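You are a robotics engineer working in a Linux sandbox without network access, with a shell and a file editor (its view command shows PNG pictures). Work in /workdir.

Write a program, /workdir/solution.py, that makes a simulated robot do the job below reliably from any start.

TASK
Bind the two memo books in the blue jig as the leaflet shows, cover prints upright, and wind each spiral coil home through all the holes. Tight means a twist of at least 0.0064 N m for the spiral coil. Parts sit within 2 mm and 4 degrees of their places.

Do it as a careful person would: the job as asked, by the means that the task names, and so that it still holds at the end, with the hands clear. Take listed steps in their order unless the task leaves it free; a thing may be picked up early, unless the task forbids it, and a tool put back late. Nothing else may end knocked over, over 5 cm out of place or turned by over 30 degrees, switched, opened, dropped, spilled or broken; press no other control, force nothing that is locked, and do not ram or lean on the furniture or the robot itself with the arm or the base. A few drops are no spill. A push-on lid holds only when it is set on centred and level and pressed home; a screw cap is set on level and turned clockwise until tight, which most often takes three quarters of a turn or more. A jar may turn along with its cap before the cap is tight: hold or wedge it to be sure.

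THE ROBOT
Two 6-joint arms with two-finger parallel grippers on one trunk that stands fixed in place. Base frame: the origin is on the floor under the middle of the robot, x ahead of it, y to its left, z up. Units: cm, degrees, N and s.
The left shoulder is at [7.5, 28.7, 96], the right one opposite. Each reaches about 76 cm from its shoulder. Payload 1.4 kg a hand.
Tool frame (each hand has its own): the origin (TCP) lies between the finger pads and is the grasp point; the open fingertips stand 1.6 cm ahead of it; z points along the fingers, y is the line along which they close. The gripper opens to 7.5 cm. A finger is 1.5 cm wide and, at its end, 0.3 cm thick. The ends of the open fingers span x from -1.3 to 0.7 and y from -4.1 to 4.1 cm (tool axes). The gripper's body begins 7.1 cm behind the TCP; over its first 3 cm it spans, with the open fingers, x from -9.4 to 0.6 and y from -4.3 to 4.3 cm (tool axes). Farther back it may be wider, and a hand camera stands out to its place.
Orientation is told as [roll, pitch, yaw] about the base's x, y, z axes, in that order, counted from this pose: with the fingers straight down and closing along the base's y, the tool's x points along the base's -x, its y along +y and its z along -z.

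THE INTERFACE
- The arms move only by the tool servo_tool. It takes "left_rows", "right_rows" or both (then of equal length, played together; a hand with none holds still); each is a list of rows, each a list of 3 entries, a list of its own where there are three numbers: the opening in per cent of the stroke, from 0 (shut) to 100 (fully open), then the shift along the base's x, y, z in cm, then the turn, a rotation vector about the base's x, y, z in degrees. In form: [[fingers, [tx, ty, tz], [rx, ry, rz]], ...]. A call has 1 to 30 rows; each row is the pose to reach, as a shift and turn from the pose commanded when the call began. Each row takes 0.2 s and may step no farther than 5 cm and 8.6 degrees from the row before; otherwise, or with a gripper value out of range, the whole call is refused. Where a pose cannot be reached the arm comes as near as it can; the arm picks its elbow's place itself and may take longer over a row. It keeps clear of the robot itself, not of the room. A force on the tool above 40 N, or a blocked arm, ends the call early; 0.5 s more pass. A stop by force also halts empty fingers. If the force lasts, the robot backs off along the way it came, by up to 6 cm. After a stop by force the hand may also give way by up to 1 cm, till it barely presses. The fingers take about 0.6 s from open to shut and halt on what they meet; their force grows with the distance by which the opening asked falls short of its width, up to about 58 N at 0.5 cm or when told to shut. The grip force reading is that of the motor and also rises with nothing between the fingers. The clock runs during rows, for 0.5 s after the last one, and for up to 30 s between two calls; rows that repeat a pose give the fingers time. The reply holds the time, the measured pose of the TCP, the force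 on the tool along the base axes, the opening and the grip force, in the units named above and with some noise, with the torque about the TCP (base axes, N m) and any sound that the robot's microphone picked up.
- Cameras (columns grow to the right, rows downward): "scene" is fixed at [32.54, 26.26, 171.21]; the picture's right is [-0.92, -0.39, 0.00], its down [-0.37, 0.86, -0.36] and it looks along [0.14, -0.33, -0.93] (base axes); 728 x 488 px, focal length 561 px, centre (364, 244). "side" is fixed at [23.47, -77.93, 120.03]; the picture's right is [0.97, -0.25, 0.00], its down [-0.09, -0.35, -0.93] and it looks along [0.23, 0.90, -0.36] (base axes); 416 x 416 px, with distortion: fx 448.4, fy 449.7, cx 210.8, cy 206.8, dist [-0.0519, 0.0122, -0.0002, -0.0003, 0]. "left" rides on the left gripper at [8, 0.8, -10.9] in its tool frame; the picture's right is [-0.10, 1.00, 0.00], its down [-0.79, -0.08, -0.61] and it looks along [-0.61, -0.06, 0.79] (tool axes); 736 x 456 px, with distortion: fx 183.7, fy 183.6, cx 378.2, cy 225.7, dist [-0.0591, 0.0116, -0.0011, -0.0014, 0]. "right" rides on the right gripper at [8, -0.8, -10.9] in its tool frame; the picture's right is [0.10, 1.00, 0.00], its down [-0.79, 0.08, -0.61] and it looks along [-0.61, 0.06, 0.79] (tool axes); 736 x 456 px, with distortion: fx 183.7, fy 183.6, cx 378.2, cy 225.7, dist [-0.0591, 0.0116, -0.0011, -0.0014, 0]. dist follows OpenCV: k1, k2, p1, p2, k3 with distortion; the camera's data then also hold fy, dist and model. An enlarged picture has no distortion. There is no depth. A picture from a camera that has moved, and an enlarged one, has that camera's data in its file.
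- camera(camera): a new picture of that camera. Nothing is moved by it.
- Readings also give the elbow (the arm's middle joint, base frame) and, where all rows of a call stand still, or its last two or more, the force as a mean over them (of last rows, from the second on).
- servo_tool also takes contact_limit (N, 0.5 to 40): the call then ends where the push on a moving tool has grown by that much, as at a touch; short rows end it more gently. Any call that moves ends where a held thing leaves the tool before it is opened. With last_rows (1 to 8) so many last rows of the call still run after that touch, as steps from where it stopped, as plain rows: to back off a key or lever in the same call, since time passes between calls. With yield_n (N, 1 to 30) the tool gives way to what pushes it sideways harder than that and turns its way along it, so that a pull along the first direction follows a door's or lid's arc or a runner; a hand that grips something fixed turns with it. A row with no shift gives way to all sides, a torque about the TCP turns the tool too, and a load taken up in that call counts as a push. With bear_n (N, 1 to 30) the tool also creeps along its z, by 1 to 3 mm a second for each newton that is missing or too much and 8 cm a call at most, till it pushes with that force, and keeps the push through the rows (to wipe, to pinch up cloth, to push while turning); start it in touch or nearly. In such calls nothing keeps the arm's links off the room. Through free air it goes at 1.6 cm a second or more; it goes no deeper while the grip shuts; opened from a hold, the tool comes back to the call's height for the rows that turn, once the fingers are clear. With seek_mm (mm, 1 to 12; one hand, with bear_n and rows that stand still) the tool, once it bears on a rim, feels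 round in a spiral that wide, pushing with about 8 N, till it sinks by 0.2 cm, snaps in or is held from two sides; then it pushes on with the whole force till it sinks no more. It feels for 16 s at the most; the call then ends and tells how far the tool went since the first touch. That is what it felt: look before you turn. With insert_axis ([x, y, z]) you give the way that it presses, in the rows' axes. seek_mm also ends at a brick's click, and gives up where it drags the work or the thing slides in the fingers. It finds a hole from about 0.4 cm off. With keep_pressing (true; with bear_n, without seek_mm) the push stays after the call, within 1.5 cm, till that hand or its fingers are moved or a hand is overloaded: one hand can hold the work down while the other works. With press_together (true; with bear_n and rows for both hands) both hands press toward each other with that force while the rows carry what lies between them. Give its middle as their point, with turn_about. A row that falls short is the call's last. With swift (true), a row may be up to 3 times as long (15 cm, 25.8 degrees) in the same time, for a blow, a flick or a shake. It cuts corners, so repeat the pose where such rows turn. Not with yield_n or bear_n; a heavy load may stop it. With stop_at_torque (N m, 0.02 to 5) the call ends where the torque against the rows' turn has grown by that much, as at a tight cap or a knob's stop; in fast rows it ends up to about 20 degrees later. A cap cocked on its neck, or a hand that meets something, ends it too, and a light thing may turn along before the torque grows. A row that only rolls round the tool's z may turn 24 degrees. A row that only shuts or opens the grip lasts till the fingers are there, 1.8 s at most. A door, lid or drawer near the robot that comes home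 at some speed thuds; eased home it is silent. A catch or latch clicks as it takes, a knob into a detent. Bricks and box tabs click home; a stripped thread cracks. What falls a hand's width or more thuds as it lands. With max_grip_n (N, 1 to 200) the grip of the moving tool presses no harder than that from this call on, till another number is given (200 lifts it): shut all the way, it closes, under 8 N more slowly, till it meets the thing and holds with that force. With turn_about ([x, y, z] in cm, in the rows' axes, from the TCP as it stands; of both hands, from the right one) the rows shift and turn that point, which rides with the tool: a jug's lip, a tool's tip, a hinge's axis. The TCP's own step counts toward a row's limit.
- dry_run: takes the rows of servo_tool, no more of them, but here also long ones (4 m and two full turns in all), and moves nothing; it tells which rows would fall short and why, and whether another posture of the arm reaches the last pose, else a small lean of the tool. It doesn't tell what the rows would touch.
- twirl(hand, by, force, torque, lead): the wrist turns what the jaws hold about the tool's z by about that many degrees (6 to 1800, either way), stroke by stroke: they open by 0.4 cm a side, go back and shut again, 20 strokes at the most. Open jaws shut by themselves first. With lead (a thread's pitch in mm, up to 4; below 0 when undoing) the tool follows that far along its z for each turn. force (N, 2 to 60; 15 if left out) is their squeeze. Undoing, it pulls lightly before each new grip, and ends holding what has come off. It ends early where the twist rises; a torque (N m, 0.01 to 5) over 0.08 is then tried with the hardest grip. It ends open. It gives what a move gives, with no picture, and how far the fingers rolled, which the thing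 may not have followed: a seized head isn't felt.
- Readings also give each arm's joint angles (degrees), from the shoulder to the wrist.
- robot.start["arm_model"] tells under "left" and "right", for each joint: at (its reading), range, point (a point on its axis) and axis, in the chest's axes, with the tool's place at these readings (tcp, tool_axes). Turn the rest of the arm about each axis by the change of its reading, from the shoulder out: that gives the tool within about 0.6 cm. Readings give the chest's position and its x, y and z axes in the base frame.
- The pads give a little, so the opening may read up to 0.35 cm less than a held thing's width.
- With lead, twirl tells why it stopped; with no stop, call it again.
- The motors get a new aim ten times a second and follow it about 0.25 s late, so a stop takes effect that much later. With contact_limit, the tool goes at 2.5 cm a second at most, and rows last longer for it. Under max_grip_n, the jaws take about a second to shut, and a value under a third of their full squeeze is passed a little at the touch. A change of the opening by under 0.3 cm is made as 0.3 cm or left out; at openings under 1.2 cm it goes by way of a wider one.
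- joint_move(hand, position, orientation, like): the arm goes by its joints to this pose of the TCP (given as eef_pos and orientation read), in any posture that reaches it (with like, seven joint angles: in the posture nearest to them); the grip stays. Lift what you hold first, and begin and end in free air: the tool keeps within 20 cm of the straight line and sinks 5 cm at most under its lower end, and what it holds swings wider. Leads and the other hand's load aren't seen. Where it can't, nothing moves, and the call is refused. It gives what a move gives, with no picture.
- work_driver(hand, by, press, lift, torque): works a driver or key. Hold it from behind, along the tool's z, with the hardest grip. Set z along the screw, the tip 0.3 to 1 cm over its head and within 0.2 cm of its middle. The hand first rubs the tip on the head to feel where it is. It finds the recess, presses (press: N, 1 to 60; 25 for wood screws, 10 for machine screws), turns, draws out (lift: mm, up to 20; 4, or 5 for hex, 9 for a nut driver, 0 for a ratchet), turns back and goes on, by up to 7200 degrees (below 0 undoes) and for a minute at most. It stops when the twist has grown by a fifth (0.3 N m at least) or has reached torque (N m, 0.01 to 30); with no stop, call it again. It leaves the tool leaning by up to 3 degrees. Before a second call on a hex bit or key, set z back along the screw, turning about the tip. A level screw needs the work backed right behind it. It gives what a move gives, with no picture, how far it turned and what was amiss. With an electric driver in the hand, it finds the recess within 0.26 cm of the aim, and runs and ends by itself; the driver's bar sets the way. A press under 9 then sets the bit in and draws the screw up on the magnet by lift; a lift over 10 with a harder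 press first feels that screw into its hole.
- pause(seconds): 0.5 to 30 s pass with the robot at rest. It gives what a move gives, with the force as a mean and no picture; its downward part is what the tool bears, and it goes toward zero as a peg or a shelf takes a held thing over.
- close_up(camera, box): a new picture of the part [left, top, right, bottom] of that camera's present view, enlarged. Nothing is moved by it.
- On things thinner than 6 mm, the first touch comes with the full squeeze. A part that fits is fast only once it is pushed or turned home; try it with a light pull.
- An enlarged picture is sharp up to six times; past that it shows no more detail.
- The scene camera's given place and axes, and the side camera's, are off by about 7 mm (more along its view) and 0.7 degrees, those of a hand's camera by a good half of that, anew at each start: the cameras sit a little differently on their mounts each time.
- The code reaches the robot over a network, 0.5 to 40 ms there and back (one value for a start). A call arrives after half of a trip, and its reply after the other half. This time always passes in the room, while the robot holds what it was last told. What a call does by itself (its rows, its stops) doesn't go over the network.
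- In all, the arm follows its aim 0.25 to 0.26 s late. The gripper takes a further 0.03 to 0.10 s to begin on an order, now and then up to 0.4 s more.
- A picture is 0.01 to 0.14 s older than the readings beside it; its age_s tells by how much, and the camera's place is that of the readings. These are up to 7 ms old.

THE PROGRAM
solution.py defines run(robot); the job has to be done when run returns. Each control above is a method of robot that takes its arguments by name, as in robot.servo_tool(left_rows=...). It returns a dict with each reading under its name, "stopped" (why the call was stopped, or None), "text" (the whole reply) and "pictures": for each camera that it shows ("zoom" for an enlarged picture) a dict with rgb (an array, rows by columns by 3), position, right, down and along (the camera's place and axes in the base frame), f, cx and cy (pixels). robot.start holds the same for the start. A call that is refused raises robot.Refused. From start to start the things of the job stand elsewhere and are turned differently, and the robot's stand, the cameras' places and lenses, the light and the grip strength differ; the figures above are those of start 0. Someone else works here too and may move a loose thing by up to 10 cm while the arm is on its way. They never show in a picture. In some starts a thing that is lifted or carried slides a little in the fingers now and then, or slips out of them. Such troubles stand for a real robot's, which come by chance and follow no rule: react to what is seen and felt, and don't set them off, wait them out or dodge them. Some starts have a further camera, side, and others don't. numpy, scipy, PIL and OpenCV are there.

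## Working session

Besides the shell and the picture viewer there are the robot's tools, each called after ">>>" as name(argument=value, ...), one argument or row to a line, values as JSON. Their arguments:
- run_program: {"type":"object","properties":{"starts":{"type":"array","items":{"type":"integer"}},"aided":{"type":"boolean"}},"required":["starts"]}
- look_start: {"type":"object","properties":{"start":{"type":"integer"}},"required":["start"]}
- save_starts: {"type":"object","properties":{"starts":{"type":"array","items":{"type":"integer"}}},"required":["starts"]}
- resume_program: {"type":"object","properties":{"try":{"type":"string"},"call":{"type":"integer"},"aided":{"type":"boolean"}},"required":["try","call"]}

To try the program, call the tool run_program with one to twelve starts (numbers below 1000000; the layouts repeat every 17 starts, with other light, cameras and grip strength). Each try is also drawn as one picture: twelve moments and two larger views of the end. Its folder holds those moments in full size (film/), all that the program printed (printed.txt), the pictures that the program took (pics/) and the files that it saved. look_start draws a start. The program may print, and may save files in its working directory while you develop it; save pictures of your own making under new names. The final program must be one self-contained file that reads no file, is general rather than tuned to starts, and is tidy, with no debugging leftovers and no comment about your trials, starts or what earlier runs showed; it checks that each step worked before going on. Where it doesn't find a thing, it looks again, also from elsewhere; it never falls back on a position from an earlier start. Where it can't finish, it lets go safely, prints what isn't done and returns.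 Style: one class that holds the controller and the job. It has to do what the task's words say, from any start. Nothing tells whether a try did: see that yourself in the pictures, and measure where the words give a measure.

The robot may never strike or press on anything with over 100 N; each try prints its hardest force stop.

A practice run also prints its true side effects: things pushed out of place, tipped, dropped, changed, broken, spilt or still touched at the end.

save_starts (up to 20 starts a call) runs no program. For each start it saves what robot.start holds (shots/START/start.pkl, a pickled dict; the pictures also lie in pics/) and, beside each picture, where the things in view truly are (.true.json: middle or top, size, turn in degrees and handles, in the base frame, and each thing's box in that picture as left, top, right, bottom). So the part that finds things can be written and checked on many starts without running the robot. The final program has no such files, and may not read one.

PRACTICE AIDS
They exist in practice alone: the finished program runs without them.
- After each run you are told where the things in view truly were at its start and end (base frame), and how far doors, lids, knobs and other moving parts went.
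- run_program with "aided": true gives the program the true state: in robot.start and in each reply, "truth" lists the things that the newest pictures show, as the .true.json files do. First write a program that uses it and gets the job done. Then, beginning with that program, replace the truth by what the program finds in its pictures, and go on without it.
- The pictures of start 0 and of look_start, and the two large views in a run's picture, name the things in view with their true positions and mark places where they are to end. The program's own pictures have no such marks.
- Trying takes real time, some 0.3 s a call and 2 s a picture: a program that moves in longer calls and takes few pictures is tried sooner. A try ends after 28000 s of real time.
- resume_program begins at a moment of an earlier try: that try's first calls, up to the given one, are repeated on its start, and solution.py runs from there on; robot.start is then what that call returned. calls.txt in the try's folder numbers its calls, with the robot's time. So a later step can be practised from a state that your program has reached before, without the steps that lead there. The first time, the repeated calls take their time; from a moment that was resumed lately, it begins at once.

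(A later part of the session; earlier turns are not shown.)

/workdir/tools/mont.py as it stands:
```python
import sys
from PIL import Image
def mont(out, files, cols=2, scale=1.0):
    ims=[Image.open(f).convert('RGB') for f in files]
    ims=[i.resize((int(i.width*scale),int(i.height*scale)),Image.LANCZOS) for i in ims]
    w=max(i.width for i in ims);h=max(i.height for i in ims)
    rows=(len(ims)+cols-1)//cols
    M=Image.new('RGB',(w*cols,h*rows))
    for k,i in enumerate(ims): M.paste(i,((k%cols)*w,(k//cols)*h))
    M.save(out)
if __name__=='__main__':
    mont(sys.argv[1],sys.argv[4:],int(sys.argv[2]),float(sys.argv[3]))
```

```bash
cd /workdir; ls; ls tools runs; cat tools/core.py
```

```text
pics
runs
shots
solution.py
start0
tools
v
runs:
002_start0
003_start2
004_start2
005_start13
006_start9
007_start10
007_start4
007_start9

tools:
__pycache__
core.py
dev.py
jigfit0.py
jigfit1.py
kin.py
mont.py
reach.py
t_cal.py
t_jig.py
vis.py
from types import SimpleNamespace as Record

import cv2
import numpy as np
from scipy.spatial import ConvexHull
from scipy.spatial.transform import Rotation

X, Y, Z = np.eye(3)


# ---------------------------------------------------------------- poses

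def turn(vector):
    """Rotation matrix of a rotation vector in degrees."""
    return cv2.Rodrigues(np.radians(np.asarray(vector, float)))[0]


def turn_vector(matrix):
    return Rotation.from_matrix(matrix[:3, :3]).as_rotvec(degrees=True)


def pose(point=(0, 0, 0), axes=np.eye(3)):
    T = np.eye(4)
    T[:3, :3], T[:3, 3] = axes, point
    return T


def nudge(x):
    """Pose of a shift x[:3] and a turn x[3:6]."""
    return pose(x[:3], turn(x[3:6]))


def gap(A, B):
    """The nudge that takes pose A to pose B, in A's axes."""
    D = inverse(A) @ B
    return np.r_[D[:3, 3], turn_vector(D)]


def inverse(T):
    return pose(-T[:3, 3] @ T[:3, :3], T[:3, :3].T)


def carry(T, points):
    return np.asarray(points, float) @ T[:3, :3].T + T[:3, 3]


def unit(v):
    return v / np.maximum(np.linalg.norm(v, axis=-1, keepdims=True), 1e-9)


def slopes(function, x, step=0.01):
    """Value and Jacobian of a function."""
    value = function(x)
    return value, np.stack([(function(x + step * e) - value) / step for e in np.eye(len(x))], -1)


# ---------------------------------------------------------------- solids

def box(xs, ys, zs):
    return np.array([(x, y, z) for x in xs for y in ys for z in zs], float)


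def within(planes, points, margin=0.0):
    return np.any([(points @ p[:, :3].T + p[:, 3] < margin).all(1) for p in planes], 0)


def solid(parts, spacing=0.3):
    """A union of convex parts [(corners, tint)], with points along its sharp edges."""
    planes, rows = [], []
    for corners, tint in parts:
        corners = np.asarray(corners, float)
        faces = np.unique(ConvexHull(corners).equations.round(6), axis=0)
        planes.append(faces)
        on = np.abs(corners @ faces[:, :3].T + faces[:, 3]) < 1e-3
        for i, j in zip(*np.triu_indices(len(corners), 1)):
            both = faces[on[i] & on[j], :3]
            if len(both) == 2:
                run = corners[j] - corners[i]
                count = max(1, round(np.linalg.norm(run) / spacing))
                rows += [(corners[i] + run * (k + 0.5) / count, unit(run), both[0], both[1], tint)
                         for k in range(count)]
    point, along, one, other, tint = map(np.array, zip(*rows))
    keep = np.ones(len(point), bool)
    for a, b in ((one, other), (other, one)):
        beyond = point + 0.03 * unit(b - a * (a * b).sum(1, keepdims=True))
        keep &= ~within(planes, beyond - 0.005 * a) | within(planes, beyond + 0.01 * a)
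    return Record(planes=planes, tints=[t for _, t in parts], corners=np.vstack([c for c, _ in parts]),
                  point=point[keep], along=along[keep], one=one[keep], other=other[keep], tint=tint[keep])


def first_hit(body, eye, points, margin=0.0):
    """For rays from eye through points: how far (1 is at the point) the body is met, and in which tint."""
    rays = points - eye
    best, tint = np.full(len(points), np.inf), np.full(len(points), -1)
    for faces, own in zip(body.planes, body.tints):
        rate = rays @ faces[:, :3].T
        at = (margin - faces[:, :3] @ eye - faces[:, 3]) / np.where(rate == 0, 1e-9, rate)
        enter = np.where(rate < 0, at, 0).max(1).clip(0)
        hit = (enter < np.where(rate >= 0, at, np.inf).min(1)) & (enter < best)
        best[hit], tint[hit] = enter[hit], own
    return best, tint


# ---------------------------------------------------------------- pictures

ANY, TABLE, BLUE, WOOD, YELLOW, RED, NEUTRAL = range(-1, 6)


def view_of(picture):
    u, _, v = np.linalg.svd(np.array([picture["right"], picture["down"], picture["along"]]).T)
    return Record(rgb=picture["rgb"], place=pose(picture["position"], u @ v), dist=picture.get("dist"),
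                  f=np.array([picture["f"], picture.get("fy", picture["f"])]),
                  centre=np.array([picture["cx"], picture["cy"]]) - 0.5,
                  size=np.array(picture["rgb"].shape[1::-1]),
                  log=cv2.GaussianBlur(np.log(picture["rgb"].astype(np.float32) + 6), (0, 0), 0.8))


def project(view, points):
    """Pixels of points given in the camera's axes."""
    x = points[..., :2] / np.maximum(points[..., 2:], 0.3)
    if view.dist is not None:
        k1, k2, p1, p2, _ = view.dist
        a, b = x[..., 0], x[..., 1]
        r = a * a + b * b
        g = 1 + k1 * r + k2 * r * r
        x = np.stack([a * g + 2 * p1 * a * b + p2 * (r + 2 * a * a),
                      b * g + p1 * (r + 2 * b * b) + 2 * p2 * a * b], -1)
    return x * view.f + view.centre


def read(image, pixels):
    pixels = pixels.astype(np.float32)
    return cv2.remap(image, pixels[..., 0], pixels[..., 1], cv2.INTER_LINEAR, borderMode=cv2.BORDER_REPLICATE)


def chroma(log):
    return log[..., [0, 2]] - log[..., [1]]


def table_chroma(view, points):
    """The table's colour in a picture, from points (in the camera's axes) that mostly lie on it."""
    pixel = project(view, points)
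    pixel = pixel[(points[:, 2] > 2) & (pixel > 0).all(1) & (pixel < view.size).all(1)]
    c = chroma(read(view.log, pixel[None])[0])
    c = c[c.sum(1) < np.median(c.sum(1))]
    return np.median(c, 0)


def likeness(c, tint):
    """How well colours c (red and blue against the table's) suit a tint, 0 to 1."""
    a, b = c[..., 0], c[..., 1]
    x = {TABLE: 0.17 - np.hypot(a, b), BLUE: np.minimum(b - a - 0.33, -a - 0.08),
         WOOD: np.minimum(a - 0.3, 0.03 - b), YELLOW: np.minimum(-0.2 - b, 0.34 - a),
         RED: np.minimum(a - 0.5, b - 0.1), NEUTRAL: np.minimum(0.3 - np.abs(a - b), a + b - 0.12)}[tint]
    return 1 / (1 + np.exp(np.clip(-x / 0.04, -30, 30)))


def edge_points(view, body, place, others, limit):
    """The edge points of a body (place: its pose in the camera) that show, with the tints beside them."""
    eye = inverse(place)[:3, 3]
    ray = eye - body.point
    a, b = (body.one * ray).sum(1) > 0, (body.other * ray).sum(1) > 0
    seen = carry(place, body.point)
    pixel = project(view, seen)
    pick = np.flatnonzero((a | b) & (seen[:, 2] > 2) & (pixel > 3).all(1) & (pixel < view.size - 4).all(1))
    pick = pick[first_hit(body, eye, body.point[pick], -0.01)[0] > 1]
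    for other, at, margin in others:
        pick = pick[first_hit(other, inverse(at)[:3, 3], carry(inverse(at), seen[pick]), margin)[0] > 1]
    if len(pick) > limit:
        pick = pick[np.linspace(0, len(pick) - 1, limit).astype(int)]
    point = body.point[pick]
    out = unit(np.cross(body.along[pick], ray[pick]))
    run = unit(project(view, carry(place, point + 0.01 * body.along[pick])) - pixel[pick])
    normal = run[:, ::-1] * [-1, 1]
    out *= np.sign(((project(view, carry(place, point + 0.01 * out)) - pixel[pick]) * normal).sum(1))[:, None]
    sides = []
    for sign in (-1, 1):
        beside = point + sign * out * 3 * seen[pick, 2:] / view.f[0]
        depth, tint = first_hit(body, eye, beside)
        for other, at, _ in others:
            d, t = first_hit(other, inverse(at)[:3, 3], carry(inverse(at) @ place, beside))
            depth, tint = np.minimum(d, depth), np.where(d < depth, t, tint)
        sides.append(tint)
    return point, pixel[pick], normal, sides


def edge_peaks(view, pixel, normal, sides, reach, count=6):
    """The likeliest edges across each point: their offsets in pixels and their weights."""
    steps = np.arange(-reach - 4, reach + 5.0)
    line = pixel[:, None] + steps[:, None] * normal[:, None]
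    run = (normal[:, ::-1] * [-1, 1])[:, None]
    colour = sum(read(view.log, line + k * run) for k in (-3, -1.5, 0, 1.5, 3)) / 5
    rise = np.linalg.norm(colour[:, 2:] - colour[:, :-2], axis=2)
    before, here, after = rise[:, 2:-4], rise[:, 3:-3], rise[:, 4:-2]
    floor = 1.5 * np.median(rise) + 0.01
    weight = ((here >= after) & (here > before)) * np.clip((here - floor) / (here + 0.08), 0, 1)
    c = chroma(colour) - view.table
    for side, near, far in ((sides[0], c[:, 1:-7], c[:, 7:-1]), (sides[1], c[:, 7:-1], c[:, 1:-7])):
        for tint in np.unique(side[side != ANY]):
            rows = side == tint
            weight[rows] *= 0.1 + 0.9 * likeness(near[rows], tint)
            rows &= sides[0] != sides[1]
            if tint != NEUTRAL:
                weight[rows] *= 1 - 0.8 * likeness(far[rows], tint)
    offset = steps[4:-4] + np.clip(0.5 * (before - after) / np.minimum(before - 2 * here + after, -1e-6), -0.5, 0.5)
    best = np.argsort(-weight, 1)[:, :count]
    return np.take_along_axis(offset, best, 1), np.take_along_axis(weight, best, 1)


def settle(sights, x0, cov, tries=60, limit=450):
    """Find the unknowns x (prior x0, cov) with which the bodies' edges lie on those in the pictures.

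    A sight is (view, body, function from x to the body's pose in the camera, other bodies that may hide it).
    Gives x, the information gained on it, and the share of the edges that were found."""
    random = np.random.default_rng(0)
    prior, x, spread = np.linalg.inv(cov), np.array(x0, float), cov
    gained, share = 0 * prior, 0.0
    for stage in range(4):
        found = []
        for view, body, place, others in sights:
            point, pixel, normal, sides = edge_points(view, body, place(x), others(x), limit)
            if len(point) >= 5:
                J = slopes(lambda v: (project(view, carry(place(v), point)) * normal).sum(1), x)[1]
                reach = int(np.clip(2.5 * np.percentile(np.sqrt(((J @ spread) * J).sum(1)), 80), 5, 110))
                found.append((J, *edge_peaks(view, pixel, normal, sides, reach), np.full(len(J), reach)))
        if not found:
            return np.array(x0, float), 0 * prior, 0.0
        J, offset, weight, reach = (np.concatenate(part).astype(np.float32) for part in zip(*found))
        step = random.multivariate_normal(0 * x, spread, tries if reach.max() > 6 else 1)
        step[0] = 0
        for width in np.geomspace(max(reach.mean() / 4, 1.5), 0.9, 12):
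            miss = offset - (step @ J.T).astype(np.float32)[..., None]
            pull = weight * np.exp(-0.5 * (miss / width) ** 2)
            total = pull.sum(2)
            trust = 0.3 / width ** 2 / (total + 0.15)
            gained = np.einsum("kn,ni,nj->kij", total * trust, J, J, optimize=True)
            away = x + step - x0
            score = 0.3 * np.log(total + 0.15).sum(1) - 0.5 * ((away @ prior) * away).sum(1)
            step += np.linalg.solve(gained + prior, (((pull * miss).sum(2) * trust) @ J - away @ prior)[..., None])[..., 0]
            best = np.argsort(-score)[:max(1, int(len(step) * 0.8))]
            step, gained, total = step[best], gained[best], total[best]
        x, gained, share = x + step[0], gained[0], float((total[0] > 0.15).mean())
        spread = np.linalg.inv(prior + gained / (300, 30, 3, 1)[stage])
    return x, gained, share


# ---------------------------------------------------------------- the things of the job

LEAN = 15.0
SHEET = (12.7, 7.6)


def station(k):
    """A trough of the jig: x into its back wall, y from its end stop to the holes, z up the wall."""
    return pose((-0.43, -14.35 + 15.5 * k, 1.55), turn(Y * LEAN))


def jig_parts():
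    parts = [(box((-3.95, 3.95), (-15.85, 15.85), (0.02, 0.75)), NEUTRAL)]
    for k in (0, 1):
        low = lambda x: (x * np.sin(np.radians(LEAN)) - 0.8) / np.cos(np.radians(LEAN))
        local = [box((0, 0.82), (-0.82, 11.24), (0, 4.97)),
                 [(x, y, z) for x in (-1.87, 0.82) for y in (-0.82, 13.97) for z in (0, low(x))],
                 [(x, y, z) for y in (-0.82, 11.24)
                  for x, z in ((-1.24, 0), (-1.87, 0), (-1.87, 1.28), (-1.64, 1.28), (-1.24, 0.64))],
                 [(x, y, z) for x in (0, -1.24)
                  for y, z in ((-0.82, 0), (0, 0), (0, 2.27), (-0.41, 2.97), (-0.82, 2.97))],
                 [(x, y, z) for y in (1.77, 8.8) for x, z in ((0.82, low(0.82)), (0.82, 4.12), (3.14, low(3.14)))]]
        parts += [(carry(station(k), corners), BLUE) for corners in local]
    return parts
```

```bash
cd /workdir; cat tools/dev.py; cat tools/kin.py; cat solution.py; cat tools/t_jig.py; cat tools/t_cal.py
```

```text
import numpy as np, pickle, sys
from scipy.spatial.transform import Rotation as Rot
from PIL import Image
np.set_printoptions(precision=2,suppress=True,linewidth=200)
R0=np.diag([-1.,1,-1])
def rot(v): return Rot.from_rotvec(v,degrees=True).as_matrix()
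def rv(R): return Rot.from_matrix(R).as_rotvec(degrees=True)
def rpy2R(o): return Rot.from_euler('xyz',o,degrees=True).as_matrix()@R0
def R2rpy(R): return Rot.from_matrix(R@R0.T).as_euler('xyz',degrees=True)
class Dev:
    def __init__(s,robot):
        s.r=robot;s.st=dict(robot.start);s.grip={h:min(100,s.st[h+'_opening']/7.5*100) for h in('left','right')};s.n=0
    def up(s,o):
        s.st.update({k:v for k,v in o.items() if k!='pictures'});return o
    def pose(s,h): return np.array(s.st[h+'_eef_pos']),rpy2R(s.st[h+'_orientation'])
    def rel(s,h,d=(0,0,0),w=(0,0,0),grip=None,step=3.,astep=7.,hold=1,**kw):
        d=np.array(d,float);w=np.array(w,float)
        if grip is not None:s.grip[h]=grip
        n=int(max(1,np.ceil(np.linalg.norm(d)/step),np.ceil(np.linalg.norm(w)/astep)))
        k=int(np.ceil(n/(30-hold)));n=int(np.ceil(n/k))
        for j in range(k):
            rows=[[s.grip[h],list(d/k*(i+1)/n),list(w/k*(i+1)/n)] for i in range(n)]
            rows+=[rows[-1]]*hold
            o=s.up(s.r.servo_tool(**{h+'_rows':rows},**kw))
            if o['stopped']: print('STOP',o['stopped']);break
        return o
    def go(s,h,p,R=None,it=1,**kw):
        for _ in range(it):
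            p0,Rc=s.pose(h)
            if R is None:R=Rc
            o=s.rel(h,np.array(p)-p0,rv(R@Rc.T),**kw)
            p1,R1=s.pose(h)
            print('go',h,np.array(p),'err',p1-p,rv(R1@R.T),'q',s.st[h+'_joint angles'],'F',s.st[h+'_ft_force'],'t',s.st['time'])
        return o
    def pic(s,cam,name,box=None):
        o=s.r.camera(camera=cam) if box is None else s.r.close_up(camera=cam,box=[float(b) for b in box])
        s.up(o)
        p=o['pictures'][cam if box is None else 'zoom'];p=dict(p)
        p['st']={k:v for k,v in s.st.items() if k not in('pictures','text')}
        Image.fromarray(p['rgb']).save(name+'.png');pickle.dump(p,open(name+'.pkl','wb'))
        return p
    def zoom(s,cam,full,name,pt,half):
        d=np.array(pt)-full['position'];z=d@full['along']
        u=d@full['right']/z*full['f']+full['cx'];v=d@full['down']/z*full['f']+full['cy']
        H,W=full['rgb'].shape[:2];hv=half/z*full['f'];hu=hv*W/H
        return s.pic(cam,name,[max(0,u-hu),max(0,v-hv),min(W,u+hu),min(H,v+hv)])

sys.path.insert(0,'/workdir/tools')
from kin import Arm
class Dev2(Dev):
    """tracks the commanded joints; moves in joint space"""
    def __init__(s,robot,model=None):
        super().__init__(robot);s.A={h:Arm(model or robot.start,h) for h in('left','right')}
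        s.qc={h:s.q(h) for h in s.A};s.log=[]
    def q(s,h):
        q0=np.array(s.st[h+'_joint angles'])[[0,1,3,4,5,6]]
        return s.A[h].ik(*s.pose(h),q0)[0]
    def path(s,h,qs,grip=None,hold=1,**kw):
        if grip is not None:s.grip[h]=grip
        A=s.A[h];qs=list(qs)
        while qs:
            part,qs=qs[:30-hold],qs[30-hold:]
            p0,R0_=A.fk(s.qc[h]);rows=[]
            for q in part:
                p,R=A.fk(q);rows.append([s.grip[h],list(p-p0),list(rv(R@R0_.T))])
            rows+=[rows[-1]]*hold
            o=s.up(s.r.servo_tool(**{h+'_rows':rows},**kw));s.qc[h]=np.array(part[-1])
            s.log.append((h,s.st['time'],s.qc[h].copy(),s.q(h),s.st[h+'_ft_force'],s.st[h+'_wrist_torque'],o['stopped']))
            if o['stopped']:print('STOP',o['stopped']);break
        return o
    def joint(s,h,q,step=3.,astep=6.,**kw):
        A=s.A[h];p0,Ra=A.fk(s.qc[h]);p1,Rb=A.fk(q)
        n=int(max(1,np.ceil(np.linalg.norm(p1-p0)*1.2/step),np.ceil(np.linalg.norm(rv(Rb@Ra.T))*1.1/astep),np.ceil(np.abs(q-s.qc[h]).max()/astep)))
        return s.path(h,[s.qc[h]+(q-s.qc[h])*(i+1)/n for i in range(n)],**kw)
    def to(s,h,p,R,**kw):
        q,e=s.A[h].ik(np.array(p,float),R,s.qc[h],150)
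        if e>.05:print('UNREACHABLE',h,p,e,q)
        return s.joint(h,q,**kw)
import numpy as np, pickle
from scipy.spatial.transform import Rotation as Rot
from scipy.optimize import least_squares
def load(s): return pickle.load(open(f'/workdir/shots/{s}/start.pkl','rb'))
R0=np.diag([-1.,1,-1])
def rot(v): return Rot.from_rotvec(v,degrees=True).as_matrix()
def rpy2R(o): return Rot.from_euler('xyz',o,degrees=True).as_matrix()@R0
def R2rpy(R): return Rot.from_matrix(R@R0.T).as_euler('xyz',degrees=True)
class Arm:
    def __init__(s,start,hand):
        m=start['arm_model'][hand]; idx=[0,1,3,4,5,6]
        s.c=np.array(start['chest position'])
        s.at=np.array(m['at'])[idx]; s.rng=np.array(m['range'])[idx]
        s.pt=np.array(m['point'])[idx]+s.c; s.ax=np.array(m['axis'])[idx]
        s.ax/=np.linalg.norm(s.ax,axis=1)[:,None]
        s.tcp=np.array(m['tcp'])+s.c; s.R=np.array(m['tool_axes']).T
    def fk(s,q,full=False):
        R=np.eye(3);t=np.zeros(3);P=[];A=[]
        for i in range(6):
            P.append(R@s.pt[i]+t);A.append(R@s.ax[i])
            a=np.radians(q[i]-s.at[i]);k=s.ax[i];K=np.array([[0,-k[2],k[1]],[k[2],0,-k[0]],[-k[1],k[0],0]])
            Ri=np.eye(3)+np.sin(a)*K+(1-np.cos(a))*K@K
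            t=R@(s.pt[i]-Ri@s.pt[i])+t;R=R@Ri
        if full: return R@s.tcp+t,R@s.R,np.array(P),np.array(A)
        return R@s.tcp+t,R@s.R
    def ik(s,p,R,q0=None,it=60):
        q=np.array(s.at if q0 is None else q0,float)
        for _ in range(it):
            pp,RR,P,A=s.fk(q,True)
            e=np.r_[p-pp,15*Rot.from_matrix(R@RR.T).as_rotvec()]
            if np.linalg.norm(e)<1e-3:break
            J=np.c_[np.cross(A,pp-P),15*A].T
            dq=np.linalg.solve(J.T@J+0.5*np.eye(6),J.T@e)
            dq*=min(1,0.3/np.abs(dq).max())
            q=np.clip(q+np.degrees(dq),s.rng[:,0],s.rng[:,1])
        return q,np.linalg.norm(e)
if __name__=='__main__':
    d=load(0);a=Arm(d,'left')
    np.set_printoptions(precision=2,suppress=True)
    for q in ([0,0,90,0,90,0],[0,0,90,90,90,0],[0,90,175,0,90,0],[0,90,90,0,90,0],[0,0,90,0,120,0],[0,0,90,0,90,30]):
        p,R,P,A=a.fk(q,True);print(q,p,R.T.tolist().__repr__()[:0],np.round(R.T,2).tolist(),np.round(P,2).tolist(),np.round(A,2).tolist())
    a=Arm(d,'right')
    for q in ([0,0,90,0,90,0],[0,0,90,0,120,0],[0,0,90,0,90,30]):
        p,R,P,A=a.fk(q,True);print(q,p,R.T.tolist().__repr__()[:0],np.round(R.T,2).tolist(),np.round(P,2).tolist(),np.round(A,2).tolist())
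    print(rpy2R(d['left_orientation']).T)
import sys; sys.path.insert(0,'/workdir/tools')
from dev import *
from vis import View
def frame(tilt):
    t=np.radians(tilt);return np.array([-np.cos(t),0,np.sin(t)]),np.array([0,1.,0]),np.array([np.sin(t),0,np.cos(t)])
def sheet_tool(h,tilt,phi):
    N,Y,U=frame(tilt);sg=1 if h=='left' else -1;f=np.radians(phi)
    z=-(np.cos(f)*U+np.sin(f)*sg*Y);x=np.cos(f)*sg*Y-np.sin(f)*U
    return np.c_[x,np.cross(z,x),z]
def coil_tool(alpha,az):
    N,Y,U=frame(15);D=rot(U*az)@N;f=np.radians(alpha)
    z=-(np.cos(f)*U+np.sin(f)*D);x=np.cos(f)*D-np.sin(f)*U
    return np.c_[x,np.cross(z,x),z]
def run(robot):
    d=Dev2(robot)
    home={'left':[30,36,98],'right':[30,-36,98]}
    for h in home:d.to(h,home[h],rpy2R([0,0,0]))
    f=d.pic('scene','scene');v=View(f)
    X,Y=np.meshgrid(np.arange(42,68,.2),np.arange(-20,32,.2));uv=v.proj(np.stack([X,Y,X*0+77],-1)).round().astype(int)
    c=f['rgb'][uv[...,1].clip(0,487),uv[...,0].clip(0,727)].astype(float);m=(c[...,2]>c[...,0]*1.2)&(c[...,1]>c[...,0]*1.1)
    J=np.array([np.median(X[m]),np.median(Y[m])+.5,74]);print('J',J)
    d.zoom('scene',f,'scenez',J+[0,0,2],16)
    k=0
    for h in home:
        sg=1 if h=='left' else -1
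        d.pic(h,f'fing_{h}',[300,150,456,290])
        L=[([J[0]-18,J[1]+sg*12,94],rpy2R([0,0,0])),([J[0]-14,J[1]+sg*4,92],rot([0,-20,0])@rpy2R([0,0,-sg*25])),([J[0]-20,J[1]+sg*22,92],rpy2R([0,0,-sg*60])),
           ([J[0]-14,J[1]+sg*22,90],sheet_tool(h,0,30)),([J[0]-4,J[1]+sg*16,90],sheet_tool(h,-15,30)),([J[0]-2,J[1]+sg*12,86],sheet_tool(h,-15,35)),([J[0]-3,J[1]+sg*14,88],sheet_tool(h,-20,35)),
           ([J[0]-5,J[1]+sg*6,92],coil_tool(40,-sg*50)),([J[0]-3,J[1]+sg*6,88],coil_tool(45,-sg*20)),([J[0]-3,J[1]+sg*6,88],coil_tool(45,sg*25)),([J[0]-3,J[1]+sg*6,88],coil_tool(45,-sg*20)),([J[0]-14,J[1]+sg*2,92],coil_tool(30,0)),([J[0]-18,J[1]+sg*12,94],rpy2R([0,0,0]))]
        for p,R in L:
            q,e=d.A[h].ik(np.array(p,float),R,d.qc[h],150)
            if e>.05 or q[2]<30:print('skip',h,p,e,q);continue
            d.joint(h,q,hold=3)
            f=d.pic(h,f'f{k:02d}_{h}');v=View(f)
            uv=v.proj(J+np.array([[x,y,z] for x in(-5,5) for y in np.linspace(-18,18,7) for z in(0,7)]))
            a=np.maximum(uv.min(0)-8,0);b=np.minimum(uv.max(0)+8,[736,456])
            d.pic(h,f'z{k:02d}_{h}',np.r_[a,b]);k+=1
        d.to(h,home[h],rpy2R([0,0,0]))
    pickle.dump((d.log,J,{k:v for k,v in robot.start.items() if k!='pictures'}),open('log.pkl','wb'))
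import sys,pickle,glob,time
sys.path.insert(0,'/workdir/tools')
from core import *
np.set_printoptions(precision=2,suppress=True,linewidth=200)
JIG=solid(jig_parts())
def hand_solid(op):
    P=[(box((-9.4,.8),(-4.4,4.4),(-18,-6.8)),NEUTRAL)]
    for s in(-1,1):
        P.append(([(x,s*(op/2+y),z) for z,xs,ys in((1.6,(-.7,.6),(0,.3)),(-6,(-5,1),(0,3.6)),(-8,(-9,1),(0,3.8))) for x in xs for y in ys],NEUTRAL))
    return solid(P,50)
def toolT(st,h): return pose(st[h+'_eef_pos'],Rotation.from_euler('xyz',st[h+'_orientation'],degrees=True).as_matrix()@np.diag([-1.,1,-1]))
def overlay(view,items):
    im=((view.rgb/255.)**.75*255).astype('u1')
    for body,T,oth,col in items:
        for u,v in edge_points(view,body,T,oth,5000)[1]:cv2.circle(im,(int(round(u)),int(round(v))),1,col,-1)
    return im
def sheet(ims,out,cols=3,scale=.7):
    M=[]
    for im in ims:
        m=np.zeros((488,736,3),'u1');m[:im.shape[0],:im.shape[1]]=im;M.append(cv2.resize(m,None,fx=scale,fy=scale,interpolation=cv2.INTER_AREA))
    M+=[M[0]*0]*(-len(M)%cols)
    cv2.imwrite(out,np.vstack([np.hstack(M[i:i+cols]) for i in range(0,len(M),cols)])[...,::-1])
def tc(f,J):
    v=view_of(pickle.load(open(f,'rb')));g=np.array([(x,y,74) for x in np.arange(J[0]-20,J[0]-4,.7) for y in np.arange(J[1]-22,J[1]+22,.7)])
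    return table_chroma(v,carry(inverse(v.place),g))
if __name__=='__main__':
  for run in sys.argv[1:]:
    log,J,start=pickle.load(open(run+'/log.pkl','rb'));ims=[];out=[]
    v=view_of(pickle.load(open(run+'/scenez.pkl','rb')));v.table=tc(run+'/scene.pkl',J)
    C=inverse(v.place);W=pose(J)
    x,G,sh=settle([(v,JIG,lambda x:C@W@nudge(x),lambda x:[])],np.zeros(6),np.diag([1.5,1.5,.7,.6,.6,1.5])**2)
    print('scene',x,sh,v.table);ims.append(overlay(v,[(JIG,C@W@nudge(x),[],(255,0,0))]));W=pose(J+x[:3]*[1,1,0])
    for f in sorted(glob.glob(run+'/z??_*.pkl')):
        p=pickle.load(open(f,'rb'));h=f.split('_')[-1][:-4];v=view_of(p);v.table=tc(f.replace('/z','/f'),J)
        T=toolT(p['st'],h);M=inverse(T)@v.place;oth=[(hand_solid(7.5),inverse(M),.5)]
        place=lambda x:inverse(T@nudge(x)@M)@W
        t=time.time();x,G,sh=settle([(v,JIG,place,lambda x:oth)],np.zeros(6),np.diag([1.,1,1,2.5,2.5,2.5])**2)
        if 0:print(f[-14:],x,'sd',np.sqrt(np.diag(np.linalg.inv(G+np.eye(6)*.1))),round(sh,2),round(time.time()-t,1),v.table)
        ims.append(overlay(v,[(JIG,place(x),oth,(255,0,0))]));out.append((h,p['st'],T,M,x,G,sh))
    pickle.dump((W,out),open(run+'/fits.pkl','wb'))
    sheet(ims,'/workdir/v/a.png',5,.5)
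from t_jig import *
from kin import Arm
from scipy.optimize import least_squares
def sag(A,q):
    p,R,P,Ax=A.fk(q,True);masses=[(1,P[1]*.5+P[2]*.5,1.3),(2,P[2]*.5+P[3]*.5,1.),(3,P[3]*.5+P[4]*.5,.5),(4,P[5],.4),(5,p-R[:,2]*10-R[:,0]*3,.8)]
    return np.array([sum(m*np.cross(c-P[j],-Z)@Ax[j] for k,c,m in masses if k>=j) for j in range(6)])*.0981
for run in sys.argv[1:]:
  W,out=pickle.load(open(run+'/fits.pkl','rb'));log,J,start=pickle.load(open(run+'/log.pkl','rb'))
  for h in('left','right'):
    A=Arm(start,h);D=[]
    for hh,st,T,M,x,G,sh in out:
        if hh!=h or np.sqrt(np.diag(np.linalg.inv(G+np.eye(6)*.1)))[:3].max()>.35:continue
        q=A.ik(T[:3,3],T[:3,:3],np.array(st[h+'_joint angles'])[[0,1,3,4,5,6]])[0]
        l=[e for e in log if e[0]==h and e[1]<=st['time']][-1]
        D.append((q,T@nudge(x),np.linalg.cholesky(np.linalg.inv(np.linalg.inv(G+np.eye(6)*.1)+np.diag([.03]*3+[.05]*3)**2)).T,sag(A,q),np.sign(l[2]-q)))
    for name,ss,sb in(('offs',1e-4,1e-4),('sag',.5,1e-4),('sag+back',.5,.3)):
        sig=np.r_[[2]*5,4,[1]*3,[.3]*3,[.3]*3,[ss]*6,[sb]*6]
        def res(z,raw=False):
            t=z*sig;r=[]
            for q,T,L,g,b in D:
                p,R=A.fk(q+t[:6]+t[15:21]*g+t[21:27]*b);e=gap(pose(p+t[6:9],R)@nudge(t[9:15]),T);r.append(e if raw else L@e)
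            return np.array(r) if raw else np.r_[np.ravel(r),z]
        s=least_squares(res,np.zeros(27),loss='soft_l1');t=s.x*sig
        print(run[-7:],h,len(D),name,'cost',round(s.cost,1),'rms',np.sqrt((res(s.x,True)**2).mean(0)))
        if name!='offs':print('     off',t[:6],'base',t[6:9],'mount',t[9:15],'sag',t[15:21],'back',t[21:] if sb>.1 else '')
```

View /workdir/start0/pics/000_scene.png

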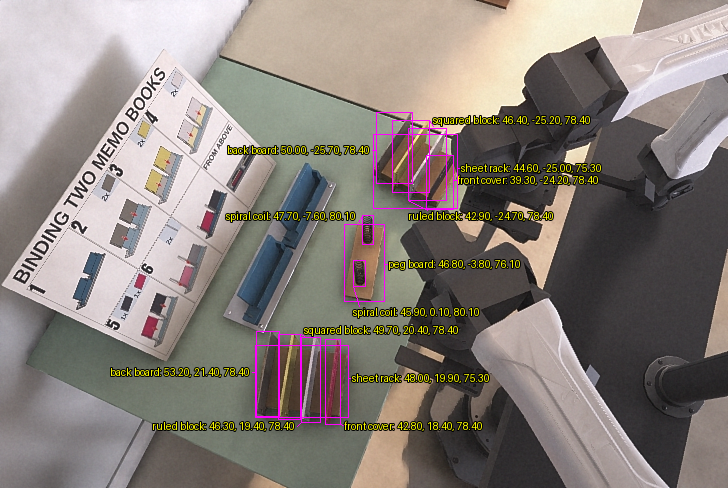

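```bash
cd /workdir; ls v runs/00[2-6]*/ | head -150; cat shots/0/pics/*scene*.true.json | head -c 5000
```

```text
runs/002_start0/:
calls.txt
film
film.png
pics
printed.txt
solution.py
z_jig.png
z_jig1.png
z_jig2.png
z_l1.png
z_l2.png
z_l3.png
z_l4.png
z_l5.png
z_leaf.png
z_peg.png
z_rackL.png
z_rackR.png
z_sjig.png
z_sleaf.png
z_speg.png
z_srack.png
z_srack2.png

runs/003_start2/:
a0.pkl
a0.png
a1.pkl
a1.png
a2.pkl
a2.png
a3.pkl
a3.png
a4.pkl
a4.png
a5.pkl
a5.png
a6.pkl
a6.png
a7.pkl
a7.png
a8.pkl
a8.png
a9.pkl
a9.png
calls.txt
film
film.png
pics
printed.txt
solution.py

runs/004_start2/:
calls.txt
f08.pkl
f08.png
f09.pkl
f09.png
f11.pkl
f11.png
f12.pkl
f12.png
f14.pkl
f14.png
f16.pkl
f16.png
f19.pkl
f19.png
f21.pkl
f21.png
f23.pkl
f23.png
f24.pkl
f24.png
f_scene.pkl
f_scene.png
f_side.pkl
f_side.png
film
film.png
j00.pkl
j00.png
j01.pkl
j01.png
j02.pkl
j02.png
j03.pkl
j03.png
j04.pkl
j04.png
j05.pkl
j05.png
j06.pkl
j06.png
j07.pkl
j07.png
j08.pkl
j08.png
j09.pkl
j09.png
j10.pkl
j10.png
j11.pkl
j11.png
j12.pkl
j12.png
j13.pkl
j13.png
j14.pkl
j14.png
j15.pkl
j15.png
j16.pkl
j16.png
j17.pkl
j17.png
j18.pkl
j18.png
j19.pkl
j19.png
j20.pkl
j20.png
j21.pkl
j21.png
j22.pkl
j22.png
j23.pkl
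j23.png
j24.pkl
j24.png
j25.pkl
j25.png
pics
printed.txt
solution.py

runs/005_start13/:
calls.txt
f.pkl
f.png
film
film.png
g0.pkl
g0.png
g1.pkl
g1.png
g2.pkl
g2.png
g3.pkl
{"time_s": 0.0, "things": [{"name": "back board", "centre": [53.2, 21.4, 78.4], "size": [12.7, 0.2, 7.6], "yaw": -74.0, "tilt": 0, "foot_top_z": [74.6, 82.2], "box": [256, 331, 279, 416]}, {"name": "squared block", "centre": [49.7, 20.4, 78.4], "size": [12.7, 0.4, 7.6], "yaw": -74.0, "tilt": 0, "foot_top_z": [74.6, 82.2], "box": [278, 334, 300, 419]}, {"name": "ruled block", "centre": [46.3, 19.4, 78.4], "size": [12.7, 0.4, 7.6], "yaw": -74.0, "tilt": 0, "foot_top_z": [74.6, 82.2], "box": [301, 337, 320, 422]}, {"name": "front cover", "centre": [42.8, 18.4, 78.4], "size": [12.7, 0.2, 7.6], "yaw": -74.0, "tilt": 0, "foot_top_z": [74.6, 82.2], "box": [325, 339, 340, 424]}, {"name": "back board", "centre": [50.0, -25.7, 78.4], "size": [12.7, 0.2, 7.6], "yaw": -98.0, "tilt": 0, "foot_top_z": [74.6, 82.2], "box": [376, 112, 412, 183]}, {"name": "squared block", "centre": [46.4, -25.2, 78.4], "size": [12.7, 0.4, 7.6], "yaw": -98.0, "tilt": 0, "foot_top_z": [74.6, 82.2], "box": [392, 120, 429, 192]}, {"name": "ruled block", "centre": [42.9, -24.7, 78.4], "size": [12.7, 0.4, 7.6], "yaw": -98.0, "tilt": 0, "foot_top_z": [74.6, 82.2], "box": [408, 128, 446, 200]}, {"name": "front cover", "centre": [39.3, -24.2, 78.4], "size": [12.7, 0.2, 7.6], "yaw": -98.0, "tilt": 0, "foot_top_z": [74.6, 82.2], "box": [426, 155, 453, 209]}, {"name": "spiral coil", "centre": [45.9, 0.1, 80.1], "size": [1.8, 1.8, 9.8], "yaw": -77.0, "tilt": 0, "foot_top_z": [75.2, 85.0], "box": [353, 260, 365, 286]}, {"name": "spiral coil", "centre": [47.7, -7.6, 80.1], "size": [1.8, 1.8, 9.8], "yaw": -77.0, "tilt": 0, "foot_top_z": [75.2, 85.0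], "box": [362, 215, 373, 244]}, {"name": "peg board", "centre": [46.8, -3.8, 76.1], "size": [14.0, 5.0, 4.2], "yaw": -77.0, "tilt": 0, "foot_top_z": [74.0, 78.2], "box": [344, 224, 384, 301]}, {"name": "sheet rack", "centre": [48.0, 19.9, 75.3], "size": [10.0, 13.8, 2.6], "yaw": -74.0, "tilt": 0, "foot_top_z": [74.0, 76.6], "box": [255, 345, 348, 417]}, {"name": "sheet rack", "centre": [44.6, -25.0, 75.3], "size": [10.0, 13.8, 2.6], "yaw": -98.0, "tilt": 0, "foot_top_z": [74.0, 76.6], "box": [373, 134, 457, 208]}]}
```

```bash
cd /workdir; python3 tools/mont.py v/m.png 2 0.9 runs/002_start0/z_l4.png runs/002_start0/z_l5.png runs/002_start0/z_speg.png runs/002_start0/z_rackL.png; ls runs/005_start13 runs/006_start9 | tr '\n' ' '
```

```text
runs/005_start13: calls.txt f.pkl f.png film film.png g0.pkl g0.png g1.pkl g1.png g2.pkl g2.png g3.pkl g3.png g4.pkl g4.png g5.pkl g5.png h0.pkl h0.png h10.pkl h10.png h100.pkl h100.png h25.pkl h25.png h50.pkl h50.png pics printed.txt solution.py  runs/006_start9: calls.txt film film.png pics printed.txt solution.py 
```

View /workdir/v/m.png

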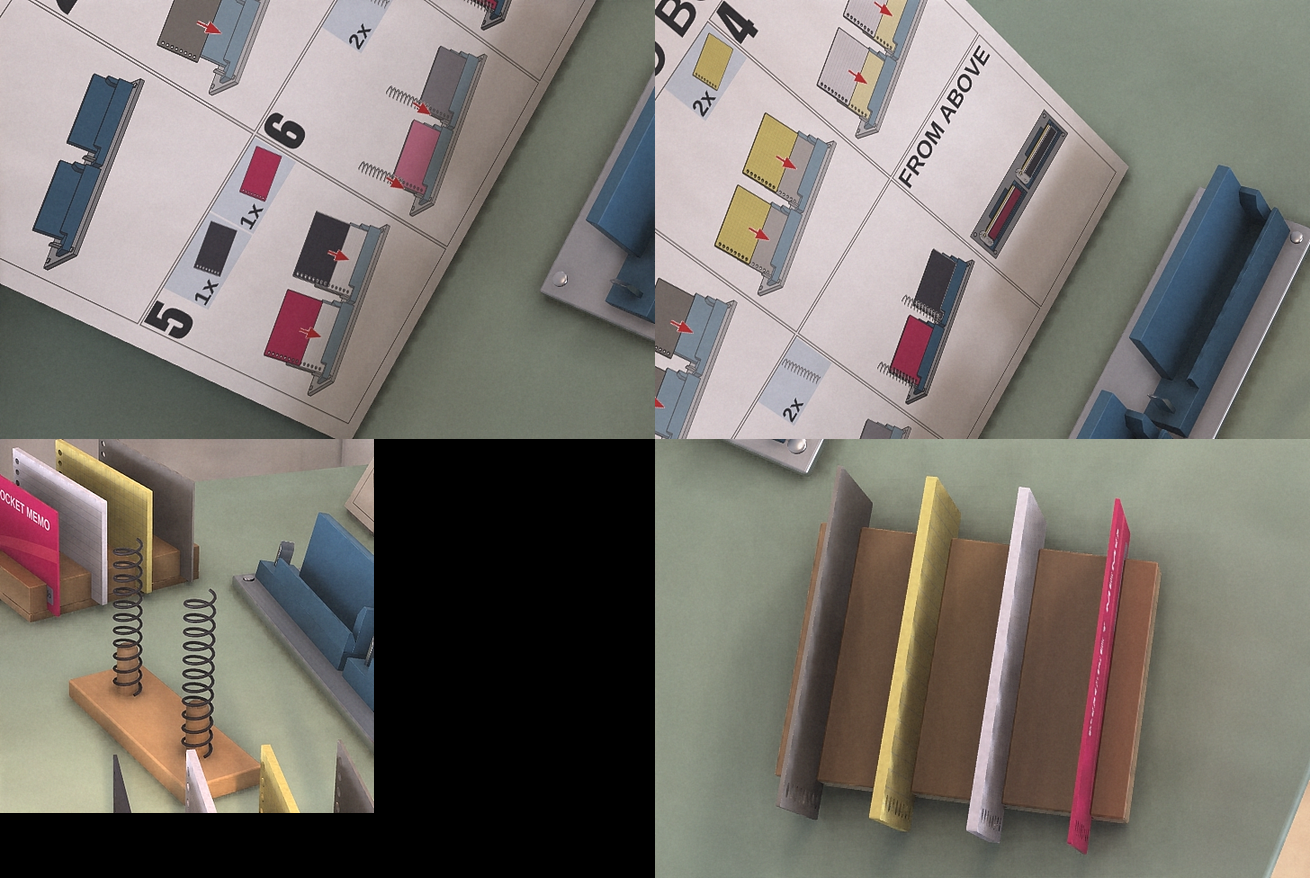

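```bash
cd /workdir; python3 tools/mont.py v/m.png 2 0.9 runs/007_start9/fing_left.png runs/007_start4/fing_right.png runs/005_start13/h25.png runs/007_start10/f00_left.png; cat tools/mont.py
```

```text
import sys
from PIL import Image
def mont(out, files, cols=2, scale=1.0):
    ims=[Image.open(f).convert('RGB') for f in files]
    ims=[i.resize((int(i.width*scale),int(i.height*scale)),Image.LANCZOS) for i in ims]
    w=max(i.width for i in ims);h=max(i.height for i in ims)
    rows=(len(ims)+cols-1)//cols
    M=Image.new('RGB',(w*cols,h*rows))
    for k,i in enumerate(ims): M.paste(i,((k%cols)*w,(k//cols)*h))
    M.save(out)
if __name__=='__main__':
    mont(sys.argv[1],sys.argv[4:],int(sys.argv[2]),float(sys.argv[3]))
```

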